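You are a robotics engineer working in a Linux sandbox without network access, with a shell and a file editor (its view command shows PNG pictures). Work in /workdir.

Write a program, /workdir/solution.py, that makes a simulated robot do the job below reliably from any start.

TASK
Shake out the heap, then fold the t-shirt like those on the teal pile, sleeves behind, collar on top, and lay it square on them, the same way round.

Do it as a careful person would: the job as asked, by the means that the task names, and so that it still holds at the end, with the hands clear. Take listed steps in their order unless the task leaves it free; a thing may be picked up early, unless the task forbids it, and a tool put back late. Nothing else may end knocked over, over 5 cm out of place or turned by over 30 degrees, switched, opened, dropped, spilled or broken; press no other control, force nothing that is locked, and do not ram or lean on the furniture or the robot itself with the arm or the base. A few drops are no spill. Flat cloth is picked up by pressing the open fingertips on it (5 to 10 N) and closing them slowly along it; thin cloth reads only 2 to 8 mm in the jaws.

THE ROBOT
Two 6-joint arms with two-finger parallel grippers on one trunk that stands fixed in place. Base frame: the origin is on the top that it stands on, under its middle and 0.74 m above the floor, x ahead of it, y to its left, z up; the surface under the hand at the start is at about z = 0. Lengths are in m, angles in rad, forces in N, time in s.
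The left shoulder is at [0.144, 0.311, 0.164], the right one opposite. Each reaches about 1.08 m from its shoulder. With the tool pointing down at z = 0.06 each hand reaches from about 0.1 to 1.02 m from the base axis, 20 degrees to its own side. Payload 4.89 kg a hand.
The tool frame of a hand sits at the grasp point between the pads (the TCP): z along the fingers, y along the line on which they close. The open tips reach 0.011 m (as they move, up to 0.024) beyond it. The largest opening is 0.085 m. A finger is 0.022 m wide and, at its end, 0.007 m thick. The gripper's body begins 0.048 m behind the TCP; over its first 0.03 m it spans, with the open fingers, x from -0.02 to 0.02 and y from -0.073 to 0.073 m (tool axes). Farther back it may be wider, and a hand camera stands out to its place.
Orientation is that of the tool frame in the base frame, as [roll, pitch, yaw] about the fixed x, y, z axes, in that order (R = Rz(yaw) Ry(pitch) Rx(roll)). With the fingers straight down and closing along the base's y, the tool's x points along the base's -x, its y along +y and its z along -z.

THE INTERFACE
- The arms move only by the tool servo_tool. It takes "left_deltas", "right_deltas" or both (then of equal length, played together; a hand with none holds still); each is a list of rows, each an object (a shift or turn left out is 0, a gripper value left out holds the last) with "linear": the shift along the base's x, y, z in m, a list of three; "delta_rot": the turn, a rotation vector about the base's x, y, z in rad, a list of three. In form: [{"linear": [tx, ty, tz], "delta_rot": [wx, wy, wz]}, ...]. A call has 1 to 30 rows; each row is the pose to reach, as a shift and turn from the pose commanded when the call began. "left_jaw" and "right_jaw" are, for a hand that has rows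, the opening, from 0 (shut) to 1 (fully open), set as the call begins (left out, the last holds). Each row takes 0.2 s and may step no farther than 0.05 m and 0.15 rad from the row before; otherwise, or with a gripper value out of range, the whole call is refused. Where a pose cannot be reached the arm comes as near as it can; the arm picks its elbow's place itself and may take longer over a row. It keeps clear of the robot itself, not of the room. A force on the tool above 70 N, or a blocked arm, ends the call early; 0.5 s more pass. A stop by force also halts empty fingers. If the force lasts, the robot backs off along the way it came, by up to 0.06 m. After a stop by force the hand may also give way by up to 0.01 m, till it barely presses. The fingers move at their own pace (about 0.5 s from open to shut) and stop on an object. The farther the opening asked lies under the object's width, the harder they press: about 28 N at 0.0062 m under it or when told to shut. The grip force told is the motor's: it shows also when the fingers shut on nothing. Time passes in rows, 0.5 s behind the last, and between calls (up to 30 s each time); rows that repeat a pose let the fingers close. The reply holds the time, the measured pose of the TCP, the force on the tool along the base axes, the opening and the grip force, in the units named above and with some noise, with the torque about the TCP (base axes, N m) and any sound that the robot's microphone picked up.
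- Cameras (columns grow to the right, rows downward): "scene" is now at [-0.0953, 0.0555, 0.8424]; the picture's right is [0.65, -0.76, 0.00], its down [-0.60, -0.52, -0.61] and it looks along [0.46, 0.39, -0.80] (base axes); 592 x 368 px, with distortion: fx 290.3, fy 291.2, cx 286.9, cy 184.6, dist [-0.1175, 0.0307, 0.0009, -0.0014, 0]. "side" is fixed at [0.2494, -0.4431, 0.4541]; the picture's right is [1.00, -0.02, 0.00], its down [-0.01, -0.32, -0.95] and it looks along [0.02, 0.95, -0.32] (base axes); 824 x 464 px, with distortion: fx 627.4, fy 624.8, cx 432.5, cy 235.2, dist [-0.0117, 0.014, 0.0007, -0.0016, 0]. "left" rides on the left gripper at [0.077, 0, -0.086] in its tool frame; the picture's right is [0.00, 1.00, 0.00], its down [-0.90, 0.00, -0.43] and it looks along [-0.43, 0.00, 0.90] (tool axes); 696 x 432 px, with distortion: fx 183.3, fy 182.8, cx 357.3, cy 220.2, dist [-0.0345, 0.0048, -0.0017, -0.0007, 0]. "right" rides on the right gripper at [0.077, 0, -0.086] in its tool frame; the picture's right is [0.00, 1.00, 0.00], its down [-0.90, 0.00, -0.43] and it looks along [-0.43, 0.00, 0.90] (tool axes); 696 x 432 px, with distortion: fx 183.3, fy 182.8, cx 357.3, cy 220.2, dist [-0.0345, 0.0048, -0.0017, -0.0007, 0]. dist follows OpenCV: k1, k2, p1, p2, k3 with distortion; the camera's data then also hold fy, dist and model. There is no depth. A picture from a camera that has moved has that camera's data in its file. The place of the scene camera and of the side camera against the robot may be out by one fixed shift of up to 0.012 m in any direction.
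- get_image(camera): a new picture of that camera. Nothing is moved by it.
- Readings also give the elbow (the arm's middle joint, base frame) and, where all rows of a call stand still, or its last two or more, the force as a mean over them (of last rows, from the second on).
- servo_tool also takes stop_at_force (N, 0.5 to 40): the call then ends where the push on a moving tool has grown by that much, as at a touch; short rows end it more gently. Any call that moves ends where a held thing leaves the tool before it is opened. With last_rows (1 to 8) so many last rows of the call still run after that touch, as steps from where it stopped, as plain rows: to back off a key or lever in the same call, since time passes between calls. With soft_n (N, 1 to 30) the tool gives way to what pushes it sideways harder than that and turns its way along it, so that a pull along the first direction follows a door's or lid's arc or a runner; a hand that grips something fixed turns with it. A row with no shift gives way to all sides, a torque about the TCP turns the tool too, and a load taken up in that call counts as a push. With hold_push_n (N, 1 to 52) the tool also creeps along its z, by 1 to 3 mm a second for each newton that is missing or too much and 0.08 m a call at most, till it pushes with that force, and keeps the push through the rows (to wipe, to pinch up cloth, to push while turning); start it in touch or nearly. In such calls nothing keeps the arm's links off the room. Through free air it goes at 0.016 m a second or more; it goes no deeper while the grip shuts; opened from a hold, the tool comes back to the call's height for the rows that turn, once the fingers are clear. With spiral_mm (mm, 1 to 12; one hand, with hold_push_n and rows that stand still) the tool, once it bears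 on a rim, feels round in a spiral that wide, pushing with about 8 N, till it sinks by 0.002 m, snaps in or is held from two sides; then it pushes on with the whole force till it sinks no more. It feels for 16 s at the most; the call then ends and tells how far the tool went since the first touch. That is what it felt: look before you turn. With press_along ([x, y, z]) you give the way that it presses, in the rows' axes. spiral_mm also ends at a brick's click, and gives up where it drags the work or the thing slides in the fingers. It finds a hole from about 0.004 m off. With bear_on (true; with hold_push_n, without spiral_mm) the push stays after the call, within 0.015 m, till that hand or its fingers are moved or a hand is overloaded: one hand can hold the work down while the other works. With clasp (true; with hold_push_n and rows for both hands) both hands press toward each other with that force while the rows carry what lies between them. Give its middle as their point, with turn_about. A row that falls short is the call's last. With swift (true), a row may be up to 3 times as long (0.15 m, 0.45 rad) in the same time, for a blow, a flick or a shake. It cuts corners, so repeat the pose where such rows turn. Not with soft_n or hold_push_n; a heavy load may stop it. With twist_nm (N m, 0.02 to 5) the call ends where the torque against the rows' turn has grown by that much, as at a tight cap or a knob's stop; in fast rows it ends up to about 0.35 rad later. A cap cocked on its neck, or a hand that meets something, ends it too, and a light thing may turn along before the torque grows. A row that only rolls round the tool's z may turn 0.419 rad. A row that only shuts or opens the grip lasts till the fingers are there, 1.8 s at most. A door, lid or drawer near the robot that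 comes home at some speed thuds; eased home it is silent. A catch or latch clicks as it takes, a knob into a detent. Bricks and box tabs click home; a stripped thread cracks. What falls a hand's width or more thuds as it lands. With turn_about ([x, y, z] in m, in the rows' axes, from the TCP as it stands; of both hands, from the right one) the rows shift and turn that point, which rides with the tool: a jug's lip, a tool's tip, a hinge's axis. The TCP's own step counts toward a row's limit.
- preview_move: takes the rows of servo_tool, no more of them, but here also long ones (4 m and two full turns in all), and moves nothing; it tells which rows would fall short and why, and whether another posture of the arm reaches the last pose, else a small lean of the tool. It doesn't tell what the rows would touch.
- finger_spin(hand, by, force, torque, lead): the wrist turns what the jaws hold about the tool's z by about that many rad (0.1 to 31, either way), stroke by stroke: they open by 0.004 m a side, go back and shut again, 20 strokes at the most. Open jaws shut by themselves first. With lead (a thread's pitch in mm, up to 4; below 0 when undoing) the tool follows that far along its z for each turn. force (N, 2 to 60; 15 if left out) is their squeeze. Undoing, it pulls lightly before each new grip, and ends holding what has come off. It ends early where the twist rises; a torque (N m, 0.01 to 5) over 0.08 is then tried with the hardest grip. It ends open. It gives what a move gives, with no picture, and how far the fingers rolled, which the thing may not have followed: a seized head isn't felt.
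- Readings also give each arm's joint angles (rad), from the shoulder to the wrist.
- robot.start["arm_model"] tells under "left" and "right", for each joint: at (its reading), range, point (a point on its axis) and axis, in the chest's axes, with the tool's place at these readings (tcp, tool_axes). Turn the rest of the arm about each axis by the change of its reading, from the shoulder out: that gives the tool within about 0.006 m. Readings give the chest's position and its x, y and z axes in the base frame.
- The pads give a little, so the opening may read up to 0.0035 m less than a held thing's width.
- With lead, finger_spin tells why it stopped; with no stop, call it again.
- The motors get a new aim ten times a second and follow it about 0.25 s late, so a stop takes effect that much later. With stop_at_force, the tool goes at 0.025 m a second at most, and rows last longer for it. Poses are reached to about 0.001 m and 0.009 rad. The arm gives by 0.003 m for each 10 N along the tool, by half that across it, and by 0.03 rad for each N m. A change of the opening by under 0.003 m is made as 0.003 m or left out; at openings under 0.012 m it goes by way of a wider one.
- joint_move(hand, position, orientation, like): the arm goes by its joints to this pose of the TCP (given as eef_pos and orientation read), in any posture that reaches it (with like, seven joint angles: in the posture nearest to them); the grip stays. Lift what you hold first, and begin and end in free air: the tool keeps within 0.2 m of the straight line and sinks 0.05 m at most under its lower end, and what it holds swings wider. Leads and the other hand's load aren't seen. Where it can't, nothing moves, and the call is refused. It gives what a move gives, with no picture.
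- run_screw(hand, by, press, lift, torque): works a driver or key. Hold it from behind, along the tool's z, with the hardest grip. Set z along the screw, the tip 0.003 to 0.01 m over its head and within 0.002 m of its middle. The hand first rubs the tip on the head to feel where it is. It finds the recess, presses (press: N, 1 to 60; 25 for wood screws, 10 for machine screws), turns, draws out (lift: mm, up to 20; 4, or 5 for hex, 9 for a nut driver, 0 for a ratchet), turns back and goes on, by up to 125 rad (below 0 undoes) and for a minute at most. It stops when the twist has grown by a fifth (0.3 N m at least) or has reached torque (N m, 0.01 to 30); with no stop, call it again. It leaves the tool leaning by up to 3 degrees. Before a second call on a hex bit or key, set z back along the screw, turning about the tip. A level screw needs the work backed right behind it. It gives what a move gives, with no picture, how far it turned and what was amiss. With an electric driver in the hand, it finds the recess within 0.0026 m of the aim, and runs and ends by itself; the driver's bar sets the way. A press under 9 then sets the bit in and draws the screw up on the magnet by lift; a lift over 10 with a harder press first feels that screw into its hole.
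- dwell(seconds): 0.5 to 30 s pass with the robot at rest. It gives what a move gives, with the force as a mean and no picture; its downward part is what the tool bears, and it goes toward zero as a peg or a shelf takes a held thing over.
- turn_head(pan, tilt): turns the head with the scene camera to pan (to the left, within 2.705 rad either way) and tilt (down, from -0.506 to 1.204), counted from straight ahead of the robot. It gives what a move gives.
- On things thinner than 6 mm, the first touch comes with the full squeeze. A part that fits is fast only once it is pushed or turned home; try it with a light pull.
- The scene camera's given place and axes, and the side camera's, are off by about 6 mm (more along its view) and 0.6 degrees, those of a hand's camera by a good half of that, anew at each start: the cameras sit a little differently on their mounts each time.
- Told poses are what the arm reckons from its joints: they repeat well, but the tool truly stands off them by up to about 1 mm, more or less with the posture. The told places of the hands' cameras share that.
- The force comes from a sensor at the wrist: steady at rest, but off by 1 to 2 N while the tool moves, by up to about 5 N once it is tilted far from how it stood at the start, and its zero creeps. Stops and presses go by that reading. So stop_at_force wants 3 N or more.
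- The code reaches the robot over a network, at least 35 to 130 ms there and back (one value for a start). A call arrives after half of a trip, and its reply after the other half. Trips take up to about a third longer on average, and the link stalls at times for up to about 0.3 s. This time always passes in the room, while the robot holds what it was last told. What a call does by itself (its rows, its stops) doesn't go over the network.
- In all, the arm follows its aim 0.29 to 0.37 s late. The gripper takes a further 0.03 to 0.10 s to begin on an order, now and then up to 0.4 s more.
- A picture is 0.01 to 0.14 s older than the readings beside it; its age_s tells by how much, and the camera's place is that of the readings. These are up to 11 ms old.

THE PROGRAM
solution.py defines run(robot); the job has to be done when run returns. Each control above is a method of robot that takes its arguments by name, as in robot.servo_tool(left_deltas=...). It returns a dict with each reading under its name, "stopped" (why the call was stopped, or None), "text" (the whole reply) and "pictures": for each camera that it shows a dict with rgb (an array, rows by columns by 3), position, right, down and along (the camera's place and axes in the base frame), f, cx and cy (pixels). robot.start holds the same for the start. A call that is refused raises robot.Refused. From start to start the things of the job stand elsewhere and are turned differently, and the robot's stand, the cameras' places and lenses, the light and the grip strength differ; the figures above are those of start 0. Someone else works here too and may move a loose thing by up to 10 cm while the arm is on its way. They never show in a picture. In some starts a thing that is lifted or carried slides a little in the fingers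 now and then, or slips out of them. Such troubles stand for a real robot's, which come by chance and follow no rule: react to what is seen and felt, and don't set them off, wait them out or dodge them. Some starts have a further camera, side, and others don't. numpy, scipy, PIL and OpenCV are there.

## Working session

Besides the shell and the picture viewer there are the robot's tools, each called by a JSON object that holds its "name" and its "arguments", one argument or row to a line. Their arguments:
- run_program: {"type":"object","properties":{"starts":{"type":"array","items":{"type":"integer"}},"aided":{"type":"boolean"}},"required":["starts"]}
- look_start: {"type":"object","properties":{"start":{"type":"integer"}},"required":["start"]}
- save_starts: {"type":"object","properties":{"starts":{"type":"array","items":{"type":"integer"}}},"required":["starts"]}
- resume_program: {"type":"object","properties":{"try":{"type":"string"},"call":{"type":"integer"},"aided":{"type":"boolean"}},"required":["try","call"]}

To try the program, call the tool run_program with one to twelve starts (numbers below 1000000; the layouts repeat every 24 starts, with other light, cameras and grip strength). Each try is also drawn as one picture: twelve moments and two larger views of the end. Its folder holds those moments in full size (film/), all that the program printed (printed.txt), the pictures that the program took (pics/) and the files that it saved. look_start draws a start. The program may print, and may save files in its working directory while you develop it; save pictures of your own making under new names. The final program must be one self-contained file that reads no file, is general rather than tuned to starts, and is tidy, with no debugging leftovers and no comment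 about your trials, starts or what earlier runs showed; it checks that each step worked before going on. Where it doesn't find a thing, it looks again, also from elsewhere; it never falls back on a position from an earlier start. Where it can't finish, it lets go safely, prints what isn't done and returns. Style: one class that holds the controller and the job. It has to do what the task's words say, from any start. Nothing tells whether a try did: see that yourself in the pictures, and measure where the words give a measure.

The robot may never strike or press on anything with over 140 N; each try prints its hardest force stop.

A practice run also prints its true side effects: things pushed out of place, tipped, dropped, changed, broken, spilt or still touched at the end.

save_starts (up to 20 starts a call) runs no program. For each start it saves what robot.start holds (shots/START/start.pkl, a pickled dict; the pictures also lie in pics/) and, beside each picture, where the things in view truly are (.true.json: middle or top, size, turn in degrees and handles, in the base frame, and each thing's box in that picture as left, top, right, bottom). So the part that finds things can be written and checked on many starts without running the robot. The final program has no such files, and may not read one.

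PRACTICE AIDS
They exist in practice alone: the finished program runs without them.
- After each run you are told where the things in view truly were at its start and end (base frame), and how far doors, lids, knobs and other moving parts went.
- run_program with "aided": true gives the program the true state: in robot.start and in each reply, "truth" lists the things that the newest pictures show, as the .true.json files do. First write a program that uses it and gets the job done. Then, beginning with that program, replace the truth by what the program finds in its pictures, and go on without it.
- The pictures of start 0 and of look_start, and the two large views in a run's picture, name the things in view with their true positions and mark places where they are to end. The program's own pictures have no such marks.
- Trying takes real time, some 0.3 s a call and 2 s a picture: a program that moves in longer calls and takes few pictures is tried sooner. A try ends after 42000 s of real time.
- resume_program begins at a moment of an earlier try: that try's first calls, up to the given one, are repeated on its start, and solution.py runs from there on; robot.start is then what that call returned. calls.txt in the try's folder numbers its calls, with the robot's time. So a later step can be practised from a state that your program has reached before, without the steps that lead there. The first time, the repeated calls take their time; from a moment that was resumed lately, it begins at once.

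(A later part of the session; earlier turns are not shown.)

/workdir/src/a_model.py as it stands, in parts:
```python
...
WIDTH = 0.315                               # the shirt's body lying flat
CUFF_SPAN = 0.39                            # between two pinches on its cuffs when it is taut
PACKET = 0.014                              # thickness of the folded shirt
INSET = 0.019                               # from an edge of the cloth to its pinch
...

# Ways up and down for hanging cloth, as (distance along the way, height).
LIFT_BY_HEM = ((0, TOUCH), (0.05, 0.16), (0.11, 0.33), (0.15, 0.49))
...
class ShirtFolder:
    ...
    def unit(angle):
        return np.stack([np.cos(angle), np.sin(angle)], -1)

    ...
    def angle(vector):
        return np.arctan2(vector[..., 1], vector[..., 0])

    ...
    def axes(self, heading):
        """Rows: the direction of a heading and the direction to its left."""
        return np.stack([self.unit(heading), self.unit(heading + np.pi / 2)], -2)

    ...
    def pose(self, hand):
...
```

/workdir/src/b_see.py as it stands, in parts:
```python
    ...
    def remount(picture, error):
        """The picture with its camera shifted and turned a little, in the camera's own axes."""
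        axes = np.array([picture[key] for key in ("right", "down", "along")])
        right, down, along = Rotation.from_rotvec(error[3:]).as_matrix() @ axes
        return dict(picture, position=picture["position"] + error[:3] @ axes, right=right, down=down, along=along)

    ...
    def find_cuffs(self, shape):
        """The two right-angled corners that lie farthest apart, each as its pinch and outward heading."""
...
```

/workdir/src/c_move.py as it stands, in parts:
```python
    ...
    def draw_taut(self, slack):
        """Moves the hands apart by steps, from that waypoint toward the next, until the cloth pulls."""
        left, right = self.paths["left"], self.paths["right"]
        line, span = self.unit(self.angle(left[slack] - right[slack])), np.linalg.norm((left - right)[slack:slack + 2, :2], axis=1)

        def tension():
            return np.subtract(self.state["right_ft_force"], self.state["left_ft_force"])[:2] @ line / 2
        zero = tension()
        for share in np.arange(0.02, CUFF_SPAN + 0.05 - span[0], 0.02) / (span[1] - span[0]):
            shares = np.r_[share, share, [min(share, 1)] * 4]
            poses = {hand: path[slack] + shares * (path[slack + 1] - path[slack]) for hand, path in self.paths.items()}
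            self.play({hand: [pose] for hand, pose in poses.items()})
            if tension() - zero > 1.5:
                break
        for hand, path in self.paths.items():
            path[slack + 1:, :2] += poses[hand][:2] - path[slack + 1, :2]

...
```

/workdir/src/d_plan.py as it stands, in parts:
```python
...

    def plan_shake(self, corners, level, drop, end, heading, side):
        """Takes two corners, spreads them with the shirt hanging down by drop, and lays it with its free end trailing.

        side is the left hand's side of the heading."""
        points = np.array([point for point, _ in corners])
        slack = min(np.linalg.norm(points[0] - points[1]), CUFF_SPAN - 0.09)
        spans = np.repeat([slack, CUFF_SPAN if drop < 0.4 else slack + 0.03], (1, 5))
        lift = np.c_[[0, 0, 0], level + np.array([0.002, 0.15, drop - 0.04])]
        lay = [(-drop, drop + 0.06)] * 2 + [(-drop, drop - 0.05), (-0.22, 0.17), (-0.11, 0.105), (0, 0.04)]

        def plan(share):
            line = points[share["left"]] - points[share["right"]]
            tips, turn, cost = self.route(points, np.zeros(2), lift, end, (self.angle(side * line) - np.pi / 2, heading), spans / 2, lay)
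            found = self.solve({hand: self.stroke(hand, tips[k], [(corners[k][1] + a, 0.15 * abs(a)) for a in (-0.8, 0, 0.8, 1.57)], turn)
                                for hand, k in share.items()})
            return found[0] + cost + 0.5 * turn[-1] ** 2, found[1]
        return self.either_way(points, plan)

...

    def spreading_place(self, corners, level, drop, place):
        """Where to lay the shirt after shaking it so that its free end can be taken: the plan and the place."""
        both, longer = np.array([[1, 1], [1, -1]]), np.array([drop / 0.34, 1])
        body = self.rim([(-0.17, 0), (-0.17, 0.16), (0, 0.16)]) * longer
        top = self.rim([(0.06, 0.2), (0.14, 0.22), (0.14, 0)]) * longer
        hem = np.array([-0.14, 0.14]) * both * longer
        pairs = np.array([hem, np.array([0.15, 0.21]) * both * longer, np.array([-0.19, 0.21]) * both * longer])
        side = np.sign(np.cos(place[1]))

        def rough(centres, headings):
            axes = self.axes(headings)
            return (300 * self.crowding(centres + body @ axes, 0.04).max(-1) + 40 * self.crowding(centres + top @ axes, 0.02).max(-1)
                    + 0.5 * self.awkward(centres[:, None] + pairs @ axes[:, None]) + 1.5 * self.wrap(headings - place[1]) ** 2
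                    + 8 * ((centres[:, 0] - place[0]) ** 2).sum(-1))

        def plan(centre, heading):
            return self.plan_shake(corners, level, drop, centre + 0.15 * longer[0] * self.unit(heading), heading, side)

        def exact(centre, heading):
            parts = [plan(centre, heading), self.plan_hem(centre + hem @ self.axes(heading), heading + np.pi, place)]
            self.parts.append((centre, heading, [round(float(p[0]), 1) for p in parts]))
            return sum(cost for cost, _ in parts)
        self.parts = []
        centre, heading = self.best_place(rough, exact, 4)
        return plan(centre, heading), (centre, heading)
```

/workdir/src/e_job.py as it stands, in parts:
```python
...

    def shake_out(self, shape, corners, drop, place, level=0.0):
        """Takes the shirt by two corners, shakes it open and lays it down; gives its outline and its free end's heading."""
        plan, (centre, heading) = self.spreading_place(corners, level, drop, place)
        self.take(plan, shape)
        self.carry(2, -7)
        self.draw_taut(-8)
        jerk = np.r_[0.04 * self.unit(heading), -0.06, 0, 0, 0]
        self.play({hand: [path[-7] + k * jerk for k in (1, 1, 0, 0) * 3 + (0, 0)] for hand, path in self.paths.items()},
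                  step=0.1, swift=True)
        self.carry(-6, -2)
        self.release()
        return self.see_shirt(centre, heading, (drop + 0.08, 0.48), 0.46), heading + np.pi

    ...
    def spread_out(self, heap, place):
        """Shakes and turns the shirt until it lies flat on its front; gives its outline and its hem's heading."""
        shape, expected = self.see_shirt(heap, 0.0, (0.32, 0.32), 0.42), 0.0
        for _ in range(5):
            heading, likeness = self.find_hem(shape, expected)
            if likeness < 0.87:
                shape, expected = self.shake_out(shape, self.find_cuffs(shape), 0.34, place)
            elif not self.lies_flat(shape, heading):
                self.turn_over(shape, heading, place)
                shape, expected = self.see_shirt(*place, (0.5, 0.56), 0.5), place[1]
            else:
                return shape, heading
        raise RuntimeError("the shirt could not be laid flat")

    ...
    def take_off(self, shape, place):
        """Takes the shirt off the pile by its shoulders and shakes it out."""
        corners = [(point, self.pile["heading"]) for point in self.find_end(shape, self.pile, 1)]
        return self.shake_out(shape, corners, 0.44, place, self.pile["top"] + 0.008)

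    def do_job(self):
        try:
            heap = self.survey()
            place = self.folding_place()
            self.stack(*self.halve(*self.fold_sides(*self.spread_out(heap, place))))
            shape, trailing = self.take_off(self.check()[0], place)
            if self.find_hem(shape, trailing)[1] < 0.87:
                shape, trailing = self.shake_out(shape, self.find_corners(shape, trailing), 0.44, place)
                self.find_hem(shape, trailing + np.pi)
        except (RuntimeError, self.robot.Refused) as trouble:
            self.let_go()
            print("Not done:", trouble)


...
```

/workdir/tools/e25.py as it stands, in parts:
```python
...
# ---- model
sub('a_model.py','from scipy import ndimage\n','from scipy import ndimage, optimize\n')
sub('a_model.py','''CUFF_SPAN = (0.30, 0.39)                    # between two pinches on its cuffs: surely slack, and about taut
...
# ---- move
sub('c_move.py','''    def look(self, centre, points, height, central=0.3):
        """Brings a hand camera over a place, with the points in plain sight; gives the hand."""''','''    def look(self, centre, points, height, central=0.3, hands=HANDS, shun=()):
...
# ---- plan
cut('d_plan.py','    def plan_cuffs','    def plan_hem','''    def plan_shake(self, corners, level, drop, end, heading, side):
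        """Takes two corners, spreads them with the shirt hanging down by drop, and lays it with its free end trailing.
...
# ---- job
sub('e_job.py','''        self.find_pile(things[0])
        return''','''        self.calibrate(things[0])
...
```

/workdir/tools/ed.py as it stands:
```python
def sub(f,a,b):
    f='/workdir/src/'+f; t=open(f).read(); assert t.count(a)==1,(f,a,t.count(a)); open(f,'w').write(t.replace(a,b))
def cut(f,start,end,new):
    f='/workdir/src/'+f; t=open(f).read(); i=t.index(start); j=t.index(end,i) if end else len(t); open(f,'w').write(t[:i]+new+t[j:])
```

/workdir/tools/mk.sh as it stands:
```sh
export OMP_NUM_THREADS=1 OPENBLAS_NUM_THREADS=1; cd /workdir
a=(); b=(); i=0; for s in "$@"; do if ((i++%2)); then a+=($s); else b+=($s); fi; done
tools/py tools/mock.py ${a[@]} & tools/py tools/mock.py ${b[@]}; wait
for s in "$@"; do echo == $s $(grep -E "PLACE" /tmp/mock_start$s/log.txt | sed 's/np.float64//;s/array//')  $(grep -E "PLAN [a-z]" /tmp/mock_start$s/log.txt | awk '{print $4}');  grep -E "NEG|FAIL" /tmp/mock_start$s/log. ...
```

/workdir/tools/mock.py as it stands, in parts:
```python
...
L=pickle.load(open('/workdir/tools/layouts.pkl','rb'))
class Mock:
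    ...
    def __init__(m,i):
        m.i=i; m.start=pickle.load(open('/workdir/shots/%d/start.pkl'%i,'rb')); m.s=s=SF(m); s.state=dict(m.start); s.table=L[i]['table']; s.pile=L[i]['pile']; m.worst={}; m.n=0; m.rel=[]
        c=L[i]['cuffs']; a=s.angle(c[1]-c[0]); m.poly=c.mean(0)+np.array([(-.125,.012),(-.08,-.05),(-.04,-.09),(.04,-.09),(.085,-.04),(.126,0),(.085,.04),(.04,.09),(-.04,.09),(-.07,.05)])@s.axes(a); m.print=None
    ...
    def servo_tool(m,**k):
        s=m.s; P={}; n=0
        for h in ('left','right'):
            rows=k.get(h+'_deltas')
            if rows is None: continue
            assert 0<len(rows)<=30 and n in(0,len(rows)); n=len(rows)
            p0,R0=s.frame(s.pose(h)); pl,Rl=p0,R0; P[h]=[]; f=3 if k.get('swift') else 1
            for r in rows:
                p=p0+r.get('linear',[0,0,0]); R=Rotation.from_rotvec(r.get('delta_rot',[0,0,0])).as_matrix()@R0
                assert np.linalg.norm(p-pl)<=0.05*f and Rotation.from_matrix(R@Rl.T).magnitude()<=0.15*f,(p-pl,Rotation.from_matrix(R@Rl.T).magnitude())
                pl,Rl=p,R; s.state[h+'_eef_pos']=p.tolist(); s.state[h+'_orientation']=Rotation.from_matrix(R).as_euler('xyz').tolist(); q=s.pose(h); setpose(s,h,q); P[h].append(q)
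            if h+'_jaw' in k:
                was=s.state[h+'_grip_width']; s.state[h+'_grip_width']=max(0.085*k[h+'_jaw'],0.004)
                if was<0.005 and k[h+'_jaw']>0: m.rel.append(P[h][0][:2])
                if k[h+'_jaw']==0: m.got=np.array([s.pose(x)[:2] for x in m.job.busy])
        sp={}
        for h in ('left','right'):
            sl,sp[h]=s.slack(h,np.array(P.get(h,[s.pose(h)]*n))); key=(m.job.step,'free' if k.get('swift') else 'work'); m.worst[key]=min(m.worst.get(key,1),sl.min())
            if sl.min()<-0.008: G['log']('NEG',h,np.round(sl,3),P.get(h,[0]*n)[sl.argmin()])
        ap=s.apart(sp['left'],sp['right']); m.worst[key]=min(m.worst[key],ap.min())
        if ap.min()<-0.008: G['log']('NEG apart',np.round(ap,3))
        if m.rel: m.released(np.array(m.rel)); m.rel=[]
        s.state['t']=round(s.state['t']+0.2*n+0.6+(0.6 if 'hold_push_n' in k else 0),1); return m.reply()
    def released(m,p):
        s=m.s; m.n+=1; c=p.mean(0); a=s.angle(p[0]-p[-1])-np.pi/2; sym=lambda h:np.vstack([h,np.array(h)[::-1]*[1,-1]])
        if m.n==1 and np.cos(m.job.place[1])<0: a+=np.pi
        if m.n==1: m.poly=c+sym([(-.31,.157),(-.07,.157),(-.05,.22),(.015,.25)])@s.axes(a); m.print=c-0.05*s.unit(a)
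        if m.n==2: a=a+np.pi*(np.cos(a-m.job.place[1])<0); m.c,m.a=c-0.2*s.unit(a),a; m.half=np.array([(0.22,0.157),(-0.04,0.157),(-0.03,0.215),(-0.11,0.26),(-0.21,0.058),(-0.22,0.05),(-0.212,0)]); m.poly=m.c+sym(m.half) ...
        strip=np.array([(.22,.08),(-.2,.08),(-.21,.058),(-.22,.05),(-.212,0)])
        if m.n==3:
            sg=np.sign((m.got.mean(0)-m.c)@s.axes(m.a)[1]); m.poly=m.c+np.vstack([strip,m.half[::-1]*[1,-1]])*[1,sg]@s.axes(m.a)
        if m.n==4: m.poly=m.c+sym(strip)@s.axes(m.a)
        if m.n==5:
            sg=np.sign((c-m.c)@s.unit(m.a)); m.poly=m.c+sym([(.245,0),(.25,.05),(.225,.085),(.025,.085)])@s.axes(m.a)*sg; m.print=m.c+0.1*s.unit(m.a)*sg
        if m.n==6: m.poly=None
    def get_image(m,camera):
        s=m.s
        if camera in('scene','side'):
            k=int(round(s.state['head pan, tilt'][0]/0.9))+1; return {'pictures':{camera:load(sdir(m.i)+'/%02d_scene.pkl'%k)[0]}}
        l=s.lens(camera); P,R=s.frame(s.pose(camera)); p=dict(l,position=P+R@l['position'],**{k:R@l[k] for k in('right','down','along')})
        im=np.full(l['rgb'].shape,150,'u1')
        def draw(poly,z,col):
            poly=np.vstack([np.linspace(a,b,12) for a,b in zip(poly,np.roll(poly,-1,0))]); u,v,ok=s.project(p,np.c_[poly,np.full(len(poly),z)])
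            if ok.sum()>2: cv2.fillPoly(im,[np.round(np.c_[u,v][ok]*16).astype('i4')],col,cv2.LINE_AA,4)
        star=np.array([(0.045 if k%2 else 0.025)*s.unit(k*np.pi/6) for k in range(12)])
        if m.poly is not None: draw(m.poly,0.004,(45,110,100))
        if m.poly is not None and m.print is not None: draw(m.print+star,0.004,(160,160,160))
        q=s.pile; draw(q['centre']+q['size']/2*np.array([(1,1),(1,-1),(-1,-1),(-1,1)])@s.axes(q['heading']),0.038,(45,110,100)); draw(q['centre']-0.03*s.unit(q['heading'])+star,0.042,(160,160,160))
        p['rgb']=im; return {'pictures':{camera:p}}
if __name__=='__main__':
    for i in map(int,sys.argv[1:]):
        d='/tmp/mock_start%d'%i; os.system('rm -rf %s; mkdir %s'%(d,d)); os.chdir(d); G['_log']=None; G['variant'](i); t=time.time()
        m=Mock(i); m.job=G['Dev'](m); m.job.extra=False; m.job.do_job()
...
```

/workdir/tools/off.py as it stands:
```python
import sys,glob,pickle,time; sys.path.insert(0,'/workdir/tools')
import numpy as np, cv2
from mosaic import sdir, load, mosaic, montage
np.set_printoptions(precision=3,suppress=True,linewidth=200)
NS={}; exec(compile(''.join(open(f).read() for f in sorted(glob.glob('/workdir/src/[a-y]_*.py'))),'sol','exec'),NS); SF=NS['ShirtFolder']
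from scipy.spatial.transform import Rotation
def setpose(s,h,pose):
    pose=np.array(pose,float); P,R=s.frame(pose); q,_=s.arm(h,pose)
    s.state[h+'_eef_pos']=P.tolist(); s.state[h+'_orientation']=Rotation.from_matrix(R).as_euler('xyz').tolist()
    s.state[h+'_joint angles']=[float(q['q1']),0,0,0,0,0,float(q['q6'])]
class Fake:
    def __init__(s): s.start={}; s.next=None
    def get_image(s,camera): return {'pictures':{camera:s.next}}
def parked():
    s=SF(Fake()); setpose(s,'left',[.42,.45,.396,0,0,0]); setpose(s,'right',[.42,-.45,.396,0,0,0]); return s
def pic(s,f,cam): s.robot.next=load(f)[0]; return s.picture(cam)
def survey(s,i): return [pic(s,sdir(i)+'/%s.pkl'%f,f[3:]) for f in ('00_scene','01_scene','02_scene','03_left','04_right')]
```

```bash
cd /workdir && tools/py - <<'EOF'
t=open('tools/mock.py').read()
t=t.replace("for x in m.job.busy","for x in ('left','right')")
t=t.replace("        if m.n==6: m.poly=None\n","""        if m.n==6: m.poly=None
        if m.n>=7:
            P=m.job.lastpaths; a=s.angle((P['left'][-3]+P['right'][-3]-P['left'][-7]-P['right'][-7])[:2]); m.poly=c+sym([(-.4,.11),(-.1,.12),(-.05,.15),(.025,.08)])@s.axes(a); m.print=None
""")
t=t.replace("        im=np.full(l['rgb'].shape,150,'u1')\n","        im=np.full(l['rgb'].shape,150,'u1'); told=p; p=s.remount(p,m.err[camera])\n")
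t=t.replace("draw(q['centre']-0.03*s.unit(q['heading'])+star,0.042,(160,160,160))\n        p['rgb']=im; return {'pictures':{camera:p}}",
"""[draw(q['centre']+(o+k*star)@s.axes(q['heading']),0.038,(160,160,160)) for o,k in (((-.03,0),1),((-.085,.05),.5),((-.085,-.05),.5),((-.01,.06),.25),((-.01,-.06),.25))]
        told['rgb']=im; return {'pictures':{camera:told}}""")
t=t.replace("m.n=0; m.rel=[]","m.n=0; m.rel=[]; rg=np.random.default_rng(i); m.err={h:rg.normal(size=6)*[.0035,.0035,.005,.006,.006,.006] for h in ('left','right')}; G['log']('TRUE',{k:1000*v for k,v in m.err.items()},L[i]['pile']['centre'],L[i]['pile']['heading'])")
t=t.replace("        if m.rel: m.released","""        if m.job.paths: m.job.lastpaths=m.job.paths
        span=np.linalg.norm((s.pose('left')-s.pose('right'))[:2]); pull=3*(span>(0.39 if m.n==0 else 0.125 if m.n==6 else 0.21))*s.unit(s.angle(s.pose('left')-s.pose('right')))
        s.state['left_ft_force']=np.r_[-pull,0].round(1).tolist(); s.state['right_ft_force']=np.r_[pull,0].round(1).tolist()
        if m.rel: m.released""")
t=t.replace("G['variant'](i); t=time.time()","G['variant'](i); G['LIMIT'].clear(); t=time.time()")
open('tools/mock.py','w').write(t)
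EOF
time bash tools/mk.sh 2 3 11 9 2>&1 | tail -30; grep -E "TRUE|MOUNTS|DONE survey|CHECK" /tmp/mock_start{2,3,11,9}/log.txt | cut -c1-520
```

```text
2 t 203.1 cpu 34 released 8 {('redo', 'work'): -0.076}
3 t 210.9 cpu 36 released 8 {('redo', 'work'): -0.071}
11 t 209.3 cpu 23 released 8 {('redo', 'work'): -0.073}
9 t 212.7 cpu 47 released 8 {('fold_sides', 'free'): -0.002, ('fold_sides', 'work'): -0.004, ('redo', 'work'): -0.079}
== 2 PLACE (([0.42, 0. ]), (-1.1780972450961746)) 1.4 0.4 0.1 0.1 1.7 4.2 1.7 0.2
NEG left [ 0.066  0.066  0.066  0.081  0.094  0.106  0.117  0.099  0.08   0.061  0.044  0.029  0.017  0.009 -0.014 -0.036] [ 0.689  0.017  0.04  -2.487 -0.263 -0.048]
NEG left [-0.05  -0.063 -0.075 -0.075 -0.076 -0.076 -0.076] [ 0.69   0.015  0.08  -2.487  0.037 -0.048]
== 3 PLACE (([ 0.32, -0.16]), (2.6179938779914878)) 0.9 1.7 3.8 0.4 3.2 3.2 2.5 1.5
NEG right [ 0.052  0.044  0.038  0.046  0.032  0.026  0.033  0.014 -0.    -0.011 -0.023 -0.02  -0.027 -0.024 -0.022 -0.007 -0.008 -0.01  -0.004  0.007  0.016  0.008  0.013] [ 0.123 -0.321  0.148  1.04
NEG left [ 0.009  0.009 -0.032 -0.057 -0.071] [ 0.184  0.151  0.164 -2.894  0.127  0.2  ]
NEG right [-0.012 -0.012 -0.003  0.018  0.024] [-0.036 -0.229  0.04   1.047 -0.052  0.03 ]
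== 11 PLACE (([0.4 , 0.04]), (-1.0471975511966)) 1.9 0.4 0.1 0.3 1.5 3.5 1.1 0.0
NEG left [ 0.051  0.051  0.051  0.069  0.085  0.1    0.112  0.114  0.106  0.084  0.064  0.045  0.029  0.017 -0.009 -0.035] [ 0.689  0.055  0.04  -2.356 -0.258  0.158]
NEG left [-0.047 -0.06  -0.071 -0.071 -0.073 -0.073 -0.073] [ 0.691  0.061  0.079 -2.356  0.042  0.158]
== 9 PLACE (([ 0.3, -0.2]), (2.7488935718910623)) 1.1 3.0 5.6 0.8 4.7 3.3 4.4 2.7
NEG right [ 0.098  0.081  0.067  0.054  0.036  0.023  0.018  0.025  0.006 -0.011 -0.022 -0.042 -0.055 -0.06  -0.075 -0.079 -0.072 -0.042 -0.015 -0.016 -0.009  0.004  0.001  0.001] [ 0.119 -0.351  0.14
NEG left [ 0.015  0.015  0.015 -0.024 -0.05  -0.065] [ 0.134  0.122  0.162 -0.393  0.274  0.242]
NEG right [-0.018 -0.039 -0.039 -0.016 -0.001  0.014] [-0.042 -0.284  0.04   1.178 -0.055  0.223]
/tmp/mock_start2/log.txt:TRUE {'left': array([  0.662,  -1.83 ,  -2.065, -14.649,  10.798,   6.865]), 'right': array([-1.139,  2.708,  1.406, -3.323,  5.865, -1.863])} [ 0.112 -0.212] -0.10220666315700644
/tmp/mock_start2/log.txt:MOUNTS ({'left': array([-0.5  , -3.136, -2.502, -9.88 ,  7.679,  6.337]), 'right': array([-2.11 ,  1.634,  1.242,  0.076,  2.538, -1.883])}, np.float64(0.038203465205906076)) [array([0.991, 0.999, 0.999, 0.999, 0.999], dtype=float32), array([0.993, 0.998, 0.994, 0.999, 0.997], dtype=float32), array([0.995, 0.998, 0.997, 0.999, 0.998], dtype=float32), array([0.991, 0.999, 0.997, 0.998, 0.997], dtype=float32), array([0.991, 0.999, 0.994, 0.998, 0.993], dtype=float32), array([0.99 , 0.999, 0.9
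/tmp/mock_start2/log.txt:DONE survey 21.0 [0.291 0.217] [array([ 0.112, -0.212]), np.float64(-0.1009644248002376), array([0.236, 0.195]), np.float64(0.038203465205906076)]
/tmp/mock_start2/log.txt:CHECK 140.5 over -0.003 shift [0.002 0.   ] worst [0.003 0.002] scores [0.976 0.989 0.995 0.993 0.991]
/tmp/mock_start3/log.txt:TRUE {'left': array([ 7.143, -8.945,  2.09 , -3.407, -2.716, -1.294]), 'right': array([-7.07 , -0.812, -4.326, 19.938,  1.355, -2.116])} [0.378 0.195] 3.017237678069088
/tmp/mock_start3/log.txt:MOUNTS ({'left': array([ 6.595, -8.774,  1.975, -3.687, -4.02 , -1.701]), 'right': array([-5.988,  1.959, -2.699, 10.113,  5.294, -2.602])}, np.float64(0.03840174017949729)) [array([0.986, 0.998, 0.999, 0.999, 0.999], dtype=float32), array([0.991, 0.997, 0.999, 0.996, 0.999], dtype=float32), array([0.988, 0.998, 0.996, 1.   , 0.999], dtype=float32), array([0.975, 0.994, 0.99 , 0.995, 0.994], dtype=float32), array([0.973, 0.993, 0.992, 0.998, 0.998], dtype=float32), array([0.97 , 0.992, 0.99
/tmp/mock_start3/log.txt:DONE survey 19.8 [ 0.274 -0.297] [array([0.378, 0.195]), np.float64(3.0186064770170846), array([0.237, 0.195]), np.float64(0.03840174017949729)]
/tmp/mock_start3/log.txt:CHECK 145.7 over -0.004 shift [ 0.002 -0.   ] worst [0.003 0.002] scores [0.966 0.987 0.991 0.989 0.985]
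/tmp/mock_start11/log.txt:TRUE {'left': array([ 0.12 ,  4.759,  6.124, -3.062, -1.788, -3.164]), 'right': array([  1.994,  -0.196,   3.734, -11.084,   9.399,  -0.579])} [ 0.126 -0.175] 0.0665681582257821
/tmp/mock_start11/log.txt:MOUNTS ({'left': array([ 0.247,  3.94 ,  5.495, -0.191, -1.499, -3.083]), 'right': array([-0.121, -1.741,  2.854, -5.675,  3.736, -3.68 ])}, np.float64(0.03823318268206671)) [array([0.992, 0.999, 0.999, 0.999, 0.999], dtype=float32), array([0.991, 0.991, 0.995, 0.995, 0.998], dtype=float32), array([0.991, 0.998, 0.998, 0.998, 0.999], dtype=float32), array([0.992, 0.998, 0.998, 0.998, 0.998], dtype=float32), array([0.992, 0.998, 0.997, 0.999, 0.997], dtype=float32), array([0.993, 0.999, 0.9
/tmp/mock_start11/log.txt:DONE survey 21.0 [0.322 0.31 ] [array([ 0.127, -0.175]), np.float64(0.06701887725710458), array([0.237, 0.195]), np.float64(0.03823318268206671)]
/tmp/mock_start11/log.txt:CHECK 147.3 over -0.002 shift [0.002 0.   ] worst [0.004 0.002] scores [0.989 0.991 0.993 0.986 0.992]
/tmp/mock_start9/log.txt:TRUE {'left': array([-2.81 ,  0.85 , -8.282,  3.937,  6.861, -2.716]), 'right': array([  1.507,   0.878,  -1.972,  -5.174, -12.195,   8.463])} [0.372 0.13 ] -3.141592653589793
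/tmp/mock_start9/log.txt:MOUNTS ({'left': array([-3.253,  1.839, -8.268,  1.133,  5.606, -2.876]), 'right': array([ 2.825, -0.874, -2.053, -0.512, -7.613,  7.306])}, np.float64(0.03832191604574839)) [array([0.994, 0.999, 0.999, 0.999, 0.999], dtype=float32), array([0.992, 0.999, 0.997, 0.997, 0.996], dtype=float32), array([0.995, 0.999, 0.998, 0.999, 0.998], dtype=float32), array([0.991, 0.995, 0.995, 0.99 , 0.999], dtype=float32), array([0.992, 0.994, 0.997, 0.994, 0.998], dtype=float32), array([0.987, 0.995, 0.99
/tmp/mock_start9/log.txt:DONE survey 19.8 [ 0.181 -0.234] [array([0.372, 0.132]), np.float64(3.1415926535897936), array([0.234, 0.192]), np.float64(0.03832191604574839)]
/tmp/mock_start9/log.txt:CHECK 145.3 over -0.002 shift [ 0.002 -0.   ] worst [0.003 0.002] scores [0.98  0.987 0.988 0.989 0.991]
real	1m23.214s
user	2m1.718s
sys	0m16.984s
```

```bash
cd /workdir && cat > tools/e25b.py <<'EOF'
from ed import *
sub('a_model.py','''CUFF_SPAN = 0.39                            # between two pinches on its cuffs when it is taut
''','')
sub('a_model.py','''# Ways up and down''','''# How the shirt hangs from two hands, as (distance between them when it is taut, length that hangs down).
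BY_CUFFS, BY_HEM, BY_SHOULDERS = (0.39, 0.34), (0.28, 0.44), (0.13, 0.44)

# Ways up and down''')
sub('c_move.py','np.arange(0.02, CUFF_SPAN + 0.05 - span[0], 0.02)','np.arange(0.02, span[1] + 0.045 - span[0], 0.02)')
cut('d_plan.py','    def plan_shake','        lift = np.c_','''    def plan_shake(self, corners, level, hang, end, heading, side):
        """Takes two corners, spreads them and lays the shirt with its free end trailing; side is the left hand's."""
        points, (span, drop) = np.array([point for point, _ in corners]), hang
        spans = np.repeat([min(np.linalg.norm(points[0] - points[1]), 0.8 * span), span], (1, 5))
''')
sub('d_plan.py','def spreading_place(self, corners, level, drop, place)','def spreading_place(self, corners, level, hang, place)')
sub('d_plan.py','np.array([drop / 0.34, 1])','np.array([hang[1] / BY_CUFFS[1], 1])')
sub('d_plan.py','self.plan_shake(corners, level, drop,','self.plan_shake(corners, level, hang,')
sub('e_job.py','def shake_out(self, shape, corners, drop, place','def shake_out(self, shape, corners, hang, place')
sub('e_job.py','self.spreading_place(corners, level, drop, place)','self.spreading_place(corners, level, hang, place)')
sub('e_job.py','(drop + 0.08, 0.48)','(hang[1] + 0.08, 0.48)')
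sub('e_job.py','self.find_cuffs(shape), 0.34, place','self.find_cuffs(shape), BY_CUFFS, place')
sub('e_job.py','corners, 0.44, place','corners, BY_SHOULDERS, place')
sub('e_job.py','trailing), 0.44, place','trailing), BY_HEM, place')
EOF
cd tools && ../tools/py e25b.py && cd .. && sed -i 's/0.125 if m.n==6 else 0.21/0.125 if m.n==6 else 0.235/' tools/mock.py && time bash tools/mk.sh 2 6 21 8 3 10 11 14 22 18 9 15 2>&1 | cut -c1-250
```

```text
2 t 189.7 cpu 34 released 8 {}
6 t 200.1 cpu 61 released 8 {}
21 t 201.7 cpu 53 released 8 {}
8 t 194.1 cpu 37 released 8 {}
10 t 195.1 cpu 25 released 8 {}
3 t 199.3 cpu 37 released 8 {}
11 t 197.9 cpu 22 released 8 {}
22 t 197.7 cpu 27 released 8 {('redo', 'work'): -0.012}
14 t 199.1 cpu 54 released 8 {}
9 t 201.5 cpu 48 released 8 {('fold_sides', 'free'): -0.002, ('fold_sides', 'work'): -0.004, ('redo', 'free'): -0.002, ('redo', 'work'): -0.006}
18 t 193.5 cpu 51 released 8 {}
15 t 195.7 cpu 45 released 8 {}
== 2 PLACE (([0.42, 0. ]), (-1.1780972450961746)) 1.4 0.4 0.1 0.1 1.7 4.2 2.1 0.3
== 6 PLACE (([0.38, 0.04]), (-1.4398966328953238)) 3.3 0.7 1.2 0.1 2.7 4.1 3.1 0.5
== 21 PLACE (([ 0.34, -0.2 ]), (-1.3089969389957492)) 4.7 1.4 0.3 2.2 3.7 4.8 5.2 1.6
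== 8 PLACE (([0.32, 0.16]), (0.6544984694978693)) 2.0 0.9 2.3 0.6 2.3 4.1 2.3 0.5
== 3 PLACE (([ 0.32, -0.16]), (2.6179938779914878)) 0.9 1.7 3.8 0.4 3.2 3.2 3.1 2.1
== 10 PLACE (([0.4 , 0.08]), (-1.0471975511966)) 1.8 0.4 0.1 0.2 3.1 3.4 2.0 0.2
== 11 PLACE (([0.4 , 0.04]), (-1.0471975511966)) 1.9 0.4 0.1 0.3 1.5 3.5 1.6 0.4
== 14 PLACE (([0.38, 0. ]), (-1.0471975511966)) 2.3 0.7 0.7 0.3 1.6 4.1 4.0 0.4
== 22 PLACE (([ 0.34, -0.16]), (2.6179938779914878)) 1.7 2.1 3.0 0.2 2.8 2.2 2.2 1.9
NEG apart [ 0.028  0.028  0.015  0.    -0.012]
== 18 PLACE (([0.34, 0.06]), (-1.3089969389957492)) 2.6 0.7 0.1 0.0 3.0 4.0 2.9 0.6
== 9 PLACE (([ 0.3, -0.2]), (2.7488935718910623)) 1.1 3.0 5.6 0.8 4.7 3.3 4.6 2.5
== 15 PLACE (([ 0.5 , -0.28]), (1.1780972450961675)) 0.5 2.2 2.3 0.4 3.6 8.9 1.8 0.7
real	4m32.609s
user	7m5.606s
sys	1m2.222s
```

```bash
cd /workdir && cat src/*.py > solution.py && cp -r src old/src025
```

```text
(no output)
```

{"name": "run_program", "arguments": {
  "starts": [2,6,21,8,3,10,11,14,22,18,9,15]
}}

```text
start 2: the program ran to its end; ended at 274 s after 124 calls; force stops 0; side effects: none; picture: runs/025_start2/film.png
truly, at the start (base frame, m): snowflake t-shirt middle [0.294, 0.233, 0.032], its own corners (two of the hem, then the upper outer ends) [[0.22, 0.261, 0.001], [0.29, 0.239, 0.001], [0.3, 0.123, 0.001], [0.275, 0.326, 0.001]], the middle of its top edge [0.362, 0.179, 0.005], 21% lying open; mailer leaflet middle [0.619, 0.88, 0.113], turned -90.0 degrees
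truly, at the end (base frame, m): snowflake t-shirt middle [0.396, 0.13, 0.01], its own corners (two of the hem, then the upper outer ends) [[0.177, 0.076, 0.007], [0.249, -0.027, 0.008], [0.541, 0.03, 0.016], [0.473, 0.185, 0.001]], the middle of its top edge [0.526, 0.267, 0.002], 57% lying open
Traceback (most recent call last):
  File "solution.py", line 1217, in run
    try: Dev(robot).do_job()
         ~~~~~~~~~~~~~~~~~^^
  File "solution.py", line 1144, in do_job
    shape, trailing = self.shake_out(shape, self.find_corners(shape, trailing), BY_HEM, place)
                      ~~~~~~~~~~~~~~^^^^^^^^^^^^^^^^^^^^^^^^^^^^^^^^^^^^^^^^^^^^^^^^^^^^^^^^^^
  File "solution.py", line 1207, in g
    if self.state['t'] > LIMIT.get((self.step, name), 1e9): raise Enough(name)
                                                            ^^^^^^^^^^^^^^^^^^
<run_path>.Enough: shake_out

start 6: the program ran to its end; ended at 274 s after 124 calls; force stops 0; side effects: none; picture: runs/025_start6/film.png
truly, at the start (base frame, m): snowflake t-shirt middle [0.256, 0.256, 0.032], its own corners (two of the hem, then the upper outer ends) [[0.184, 0.222, 0.001], [0.249, 0.256, 0.001], [0.339, 0.182, 0.001], [0.177, 0.307, 0.001]], the middle of its top edge [0.343, 0.266, 0.005], 20% lying open; mailer leaflet middle [0.569, 0.83, 0.113], turned -90.0 degrees
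truly, at the end (base frame, m): snowflake t-shirt middle [0.402, -0.015, 0.011], its own corners (two of the hem, then the upper outer ends) [[0.374, 0.165, 0.002], [0.234, 0.143, 0.011], [0.334, -0.097, 0.004], [0.48, -0.004, 0.001]], the middle of its top edge [0.505, -0.184, 0.002], 61% lying open; folded teal t-shirt middle [0.064, -0.206, 0.031], turned -91.0 degrees; folded teal t-shirt middle [0.071, -0.206, 0.01], turned -92.0 degrees
Traceback (most recent call last):
  File "solution.py", line 1217, in run
    try: Dev(robot).do_job()
         ~~~~~~~~~~~~~~~~~^^
  File "solution.py", line 1144, in do_job
    shape, trailing = self.shake_out(shape, self.find_corners(shape, trailing), BY_HEM, place)
                      ~~~~~~~~~~~~~~^^^^^^^^^^^^^^^^^^^^^^^^^^^^^^^^^^^^^^^^^^^^^^^^^^^^^^^^^^
  File "solution.py", line 1207, in g
    if self.state['t'] > LIMIT.get((self.step, name), 1e9): raise Enough(name)
                                                            ^^^^^^^^^^^^^^^^^^
<run_path>.Enough: shake_out

start 21: the program ran to its end; ended at 172 s after 70 calls; force stops 0; side effects: none; picture: runs/025_start21/film.png
truly, at the start (base frame, m): snowflake t-shirt middle [0.163, -0.175, 0.032], its own corners (two of the hem, then the upper outer ends) [[0.239, -0.198, 0.001], [0.168, -0.18, 0.001], [0.152, -0.065, 0.001], [0.187, -0.266, 0.001]], the middle of its top edge [0.092, -0.124, 0.005], 21% lying open; folded teal t-shirt middle [0.353, 0.182, 0.031], turned 84.0 degrees; folded teal t-shirt middle [0.346, 0.186, 0.01], turned 83.0 degrees
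truly, at the end (base frame, m): snowflake t-shirt middle [0.35, -0.228, 0.005], its own corners (two of the hem, then the upper outer ends) [[0.566, -0.372, 0.003], [0.281, -0.467, 0.004], [0.103, -0.204, 0.001], [0.532, -0.073, 0.01]], the middle of its top edge [0.279, -0.044, 0.002], 88% lying open
Traceback (most recent call last):
  File "solution.py", line 1217, in run
    try: Dev(robot).do_job()
         ~~~~~~~~~~~~~~~~~^^
  File "solution.py", line 1141, in do_job
    self.stack(*self.halve(*self.fold_sides(*self.spread_out(heap, place))))
                                             ~~~~~~~~~~~~~~~^^^^^^^^^^^^^
  File "solution.py", line 1209, in g
    try: r = f(self, *a, **k)
             ~^^^^^^^^^^^^^^^
  File "solution.py", line 1075, in spread_out
    self.turn_over(shape, heading, place)
    ~~~~~~~~~~~~~~^^^^^^^^^^^^^^^^^^^^^^^
  File "solution.py", line 1207, in g
    if self.state['t'] > LIMIT.get((self.step, name), 1e9): raise Enough(name)
                                                            ^^^^^^^^^^^^^^^^^^
<run_path>.Enough: turn_over

start 8: the program ran to its end; ended at 137 s after 58 calls; force stops 0; side effects: none; picture: runs/025_start8/film.png
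truly, at the start (base frame, m): snowflake t-shirt middle [0.211, 0.247, 0.032], its own corners (two of the hem, then the upper outer ends) [[0.139, 0.214, 0.001], [0.204, 0.248, 0.001], [0.293, 0.173, 0.001], [0.132, 0.298, 0.001]], the middle of its top edge [0.298, 0.256, 0.005], 21% lying open
truly, at the end (base frame, m): snowflake t-shirt middle [0.382, 0.069, 0.004], its own corners (two of the hem, then the upper outer ends) [[0.556, -0.128, 0.016], [0.262, -0.162, 0.016], [0.147, 0.145, 0.015], [0.563, 0.221, 0.014]], the middle of its top edge [0.359, 0.267, 0.002], 94% lying open; folded teal t-shirt middle [0.077, -0.198, 0.031], turned -94.0 degrees; folded teal t-shirt middle [0.084, -0.2, 0.01], turned -95.0 degrees
Traceback (most recent call last):
  File "solution.py", line 1217, in run
    try: Dev(robot).do_job()
         ~~~~~~~~~~~~~~~~~^^
  File "solution.py", line 1141, in do_job
    self.stack(*self.halve(*self.fold_sides(*self.spread_out(heap, place))))
                                             ~~~~~~~~~~~~~~~^^^^^^^^^^^^^
  File "solution.py", line 1209, in g
    try: r = f(self, *a, **k)
             ~^^^^^^^^^^^^^^^
  File "solution.py", line 1073, in spread_out
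    shape, expected = self.shake_out(shape, self.find_cuffs(shape), BY_CUFFS, place)
                      ~~~~~~~~~~~~~~^^^^^^^^^^^^^^^^^^^^^^^^^^^^^^^^^^^^^^^^^^^^^^^^
  File "solution.py", line 1207, in g
    if self.state['t'] > LIMIT.get((self.step, name), 1e9): raise Enough(name)
                                                            ^^^^^^^^^^^^^^^^^^
<run_path>.Enough: shake_out

start 3: the program ran to its end; ended at 139 s after 60 calls; force stops 0; side effects: none; picture: runs/025_start3/film.png
truly, at the start (base frame, m): snowflake t-shirt middle [0.278, -0.302, 0.032], its own corners (two of the hem, then the upper outer ends) [[0.353, -0.33, 0.001], [0.283, -0.308, 0.001], [0.273, -0.192, 0.001], [0.297, -0.395, 0.001]], the middle of its top edge [0.211, -0.247, 0.005], 20% lying open; folded teal t-shirt middle [0.386, 0.198, 0.031], turned 81.0 degrees; folded teal t-shirt middle [0.379, 0.205, 0.01], turned 80.0 degrees
truly, at the end (base frame, m): snowflake t-shirt middle [0.283, -0.146, 0.004], its own corners (two of the hem, then the upper outer ends) [[0.063, -0.175, 0.016], [0.216, 0.092, 0.022], [0.499, -0.024, 0.014], [0.221, -0.369, 0.013]], the middle of its top edge [0.44, -0.266, 0.003], 90% lying open; folded teal t-shirt middle [0.386, 0.198, 0.031], turned 81.0 degrees; folded teal t-shirt middle [0.379, 0.205, 0.01], turned 80.0 degrees
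Not done: the right hand fell short of its goal

start 10: the program ran to its end; ended at 271 s after 138 calls; force stops 0; side effects: none; picture: runs/025_start10/film.png
truly, at the start (base frame, m): snowflake t-shirt middle [0.307, 0.222, 0.032], its own corners (two of the hem, then the upper outer ends) [[0.229, 0.207, 0.001], [0.3, 0.224, 0.001], [0.369, 0.13, 0.001], [0.242, 0.291, 0.001]], the middle of its top edge [0.393, 0.21, 0.005], 21% lying open; mailer leaflet middle [0.619, 0.88, 0.113], turned -90.0 degrees
truly, at the end (base frame, m): snowflake t-shirt middle [0.39, -0.033, 0.009], its own corners (two of the hem, then the upper outer ends) [[0.559, -0.078, 0.019], [0.39, -0.179, 0.018], [0.167, -0.091, 0.012], [0.503, 0.167, 0.008]], the middle of its top edge [0.264, 0.118, 0.002], 71% lying open; folded teal t-shirt middle [0.09, -0.197, 0.031], turned -98.0 degrees; folded teal t-shirt middle [0.097, -0.203, 0.01], turned -99.0 degrees

start 11: the program ran to its end; ended at 287 s after 136 calls; force stops 0; side effects: none; picture: runs/025_start11/film.png
truly, at the start (base frame, m): snowflake t-shirt middle [0.319, 0.317, 0.032], its own corners (two of the hem, then the upper outer ends) [[0.242, 0.296, 0.001], [0.312, 0.319, 0.001], [0.387, 0.23, 0.001], [0.25, 0.381, 0.001]], the middle of its top edge [0.406, 0.311, 0.005], 20% lying open
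truly, at the end (base frame, m): snowflake t-shirt middle [0.429, -0.019, 0.01], its own corners (two of the hem, then the upper outer ends) [[0.599, -0.101, 0.021], [0.401, -0.152, 0.023], [0.277, -0.009, 0.007], [0.47, 0.127, 0.014]], the middle of its top edge [0.355, 0.153, 0.009], 63% lying open; folded teal t-shirt middle [0.125, -0.181, 0.031], turned -87.0 degrees; folded teal t-shirt middle [0.135, -0.178, 0.01], turned -88.0 degrees

start 14: the program ran to its end; ended at 296 s after 134 calls; force stops 0; side effects: none; picture: runs/025_start14/film.png
truly, at the start (base frame, m): snowflake t-shirt middle [0.285, 0.287, 0.032], its own corners (two of the hem, then the upper outer ends) [[0.206, 0.28, 0.001], [0.278, 0.291, 0.001], [0.337, 0.191, 0.001], [0.227, 0.362, 0.001]], the middle of its top edge [0.369, 0.267, 0.005], 20% lying open; mailer leaflet middle [0.569, 0.83, 0.113], turned -90.0 degrees
truly, at the end (base frame, m): snowflake t-shirt middle [0.428, -0.047, 0.012], its own corners (two of the hem, then the upper outer ends) [[0.392, -0.174, 0.033], [0.311, -0.096, 0.002], [0.308, 0.147, 0.001], [0.556, -0.062, 0.018]], the middle of its top edge [0.526, 0.085, 0.002], 57% lying open; folded teal t-shirt middle [0.033, -0.191, 0.031], turned -102.0 degrees; folded teal t-shirt middle [0.04, -0.195, 0.01], turned -104.0 degrees

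start 22: the program ran to its end; ended at 240 s after 118 calls; force stops 0; side effects: none; picture: runs/025_start22/film.png
truly, at the start (base frame, m): snowflake t-shirt middle [0.155, -0.236, 0.031], its own corners (two of the hem, then the upper outer ends) [[0.23, -0.213, 0.001], [0.161, -0.237, 0.001], [0.084, -0.149, 0.001], [0.225, -0.298, 0.001]], the middle of its top edge [0.067, -0.231, 0.005], 20% lying open; folded teal t-shirt middle [0.388, 0.197, 0.031], turned 73.0 degrees; folded teal t-shirt middle [0.382, 0.199, 0.01], turned 71.0 degrees
truly, at the end (base frame, m): snowflake t-shirt middle [0.231, -0.173, 0.014], its own corners (two of the hem, then the upper outer ends) [[0.427, -0.261, 0.014], [0.377, -0.31, 0.023], [0.216, -0.141, 0.001], [0.158, -0.222, 0.005]], the middle of its top edge [0.079, -0.044, 0.003], 39% lying open; folded teal t-shirt middle [0.388, 0.197, 0.031], turned 73.0 degrees; folded teal t-shirt middle [0.382, 0.199, 0.01], turned 71.0 degrees
Not done: a move was stopped: stopped in row 1 (left hand): the held thing left the tool; the commanded pose is now the measured one

start 18: the program ran to its end; ended at 247 s after 112 calls; force stops 0; side effects: none; picture: runs/025_start18/film.png
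truly, at the start (base frame, m): snowflake t-shirt middle [0.253, 0.173, 0.032], its own corners (two of the hem, then the upper outer ends) [[0.175, 0.164, 0.001], [0.246, 0.177, 0.001], [0.308, 0.078, 0.001], [0.194, 0.247, 0.001]], the middle of its top edge [0.339, 0.155, 0.005], 21% lying open; mailer leaflet middle [0.569, 0.83, 0.113], turned -90.0 degrees
truly, at the end (base frame, m): snowflake t-shirt middle [0.031, -0.179, 0.058], its own corners (two of the hem, then the upper outer ends) [[0.123, -0.117, 0.047], [0.104, -0.235, 0.05], [0.077, -0.188, 0.055], [-0.009, -0.119, 0.06]], the middle of its top edge [0.16, -0.166, 0.043], 27% lying open; folded teal t-shirt middle [0.056, -0.183, 0.031], turned -99.0 degrees; folded teal t-shirt middle [0.063, -0.189, 0.01], turned -100.0 degrees
Not done: the left hand fell short of its goal

start 9: the program ran to its end; ended at 282 s after 124 calls; force stops 0; side effects: none; picture: runs/025_start9/film.png
truly, at the start (base frame, m): snowflake t-shirt middle [0.182, -0.235, 0.031], its own corners (two of the hem, then the upper outer ends) [[0.261, -0.229, 0.001], [0.189, -0.238, 0.001], [0.132, -0.136, 0.001], [0.238, -0.311, 0.001]], the middle of its top edge [0.098, -0.212, 0.005], 20% lying open; folded teal t-shirt middle [0.38, 0.118, 0.031], turned 91.0 degrees; folded teal t-shirt middle [0.372, 0.116, 0.01], turned 90.0 degrees
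truly, at the end (base frame, m): snowflake t-shirt middle [0.159, -0.077, 0.016], its own corners (two of the hem, then the upper outer ends) [[-0.003, -0.167, 0.002], [0.092, 0.022, 0.004], [0.128, -0.098, 0.005], [0.199, -0.037, 0.023]], the middle of its top edge [0.067, -0.025, 0.011], 31% lying open; folded teal t-shirt middle [0.382, 0.12, 0.031], turned 91.0 degrees; folded teal t-shirt middle [0.374, 0.117, 0.01], turned 90.0 degrees
Traceback (most recent call last):
  File "solution.py", line 1217, in run
    try: Dev(robot).do_job()
         ~~~~~~~~~~~~~~~~~^^
  File "solution.py", line 1144, in do_job
    shape, trailing = self.shake_out(shape, self.find_corners(shape, trailing), BY_HEM, place)
                      ~~~~~~~~~~~~~~^^^^^^^^^^^^^^^^^^^^^^^^^^^^^^^^^^^^^^^^^^^^^^^^^^^^^^^^^^
  File "solution.py", line 1207, in g
    if self.state['t'] > LIMIT.get((self.step, name), 1e9): raise Enough(name)
                                                            ^^^^^^^^^^^^^^^^^^
<run_path>.Enough: shake_out

start 15: the program ran to its end; ended at 290 s after 135 calls; force stops 0; side effects: none; picture: runs/025_start15/film.png
truly, at the start (base frame, m): snowflake t-shirt middle [0.516, -0.359, 0.032], its own corners (two of the hem, then the upper outer ends) [[0.583, -0.317, 0.002], [0.524, -0.359, 0.001], [0.425, -0.298, 0.001], [0.602, -0.399, 0.001]], the middle of its top edge [0.432, -0.381, 0.005], 21% lying open; folded teal t-shirt middle [0.278, 0.037, 0.031], turned 158.0 degrees; folded teal t-shirt middle [0.276, 0.031, 0.01], turned 157.0 degrees
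truly, at the end (base frame, m): snowflake t-shirt middle [0.422, -0.273, 0.011], its own corners (two of the hem, then the upper outer ends) [[0.553, -0.443, 0.006], [0.36, -0.453, 0.008], [0.368, -0.196, 0.041], [0.635, -0.188, 0.005]], the middle of its top edge [0.434, -0.202, 0.002], 64% lying open; folded teal t-shirt middle [0.278, 0.037, 0.031], turned 158.0 degrees; folded teal t-shirt middle [0.276, 0.031, 0.01], turned 157.0 degrees
```

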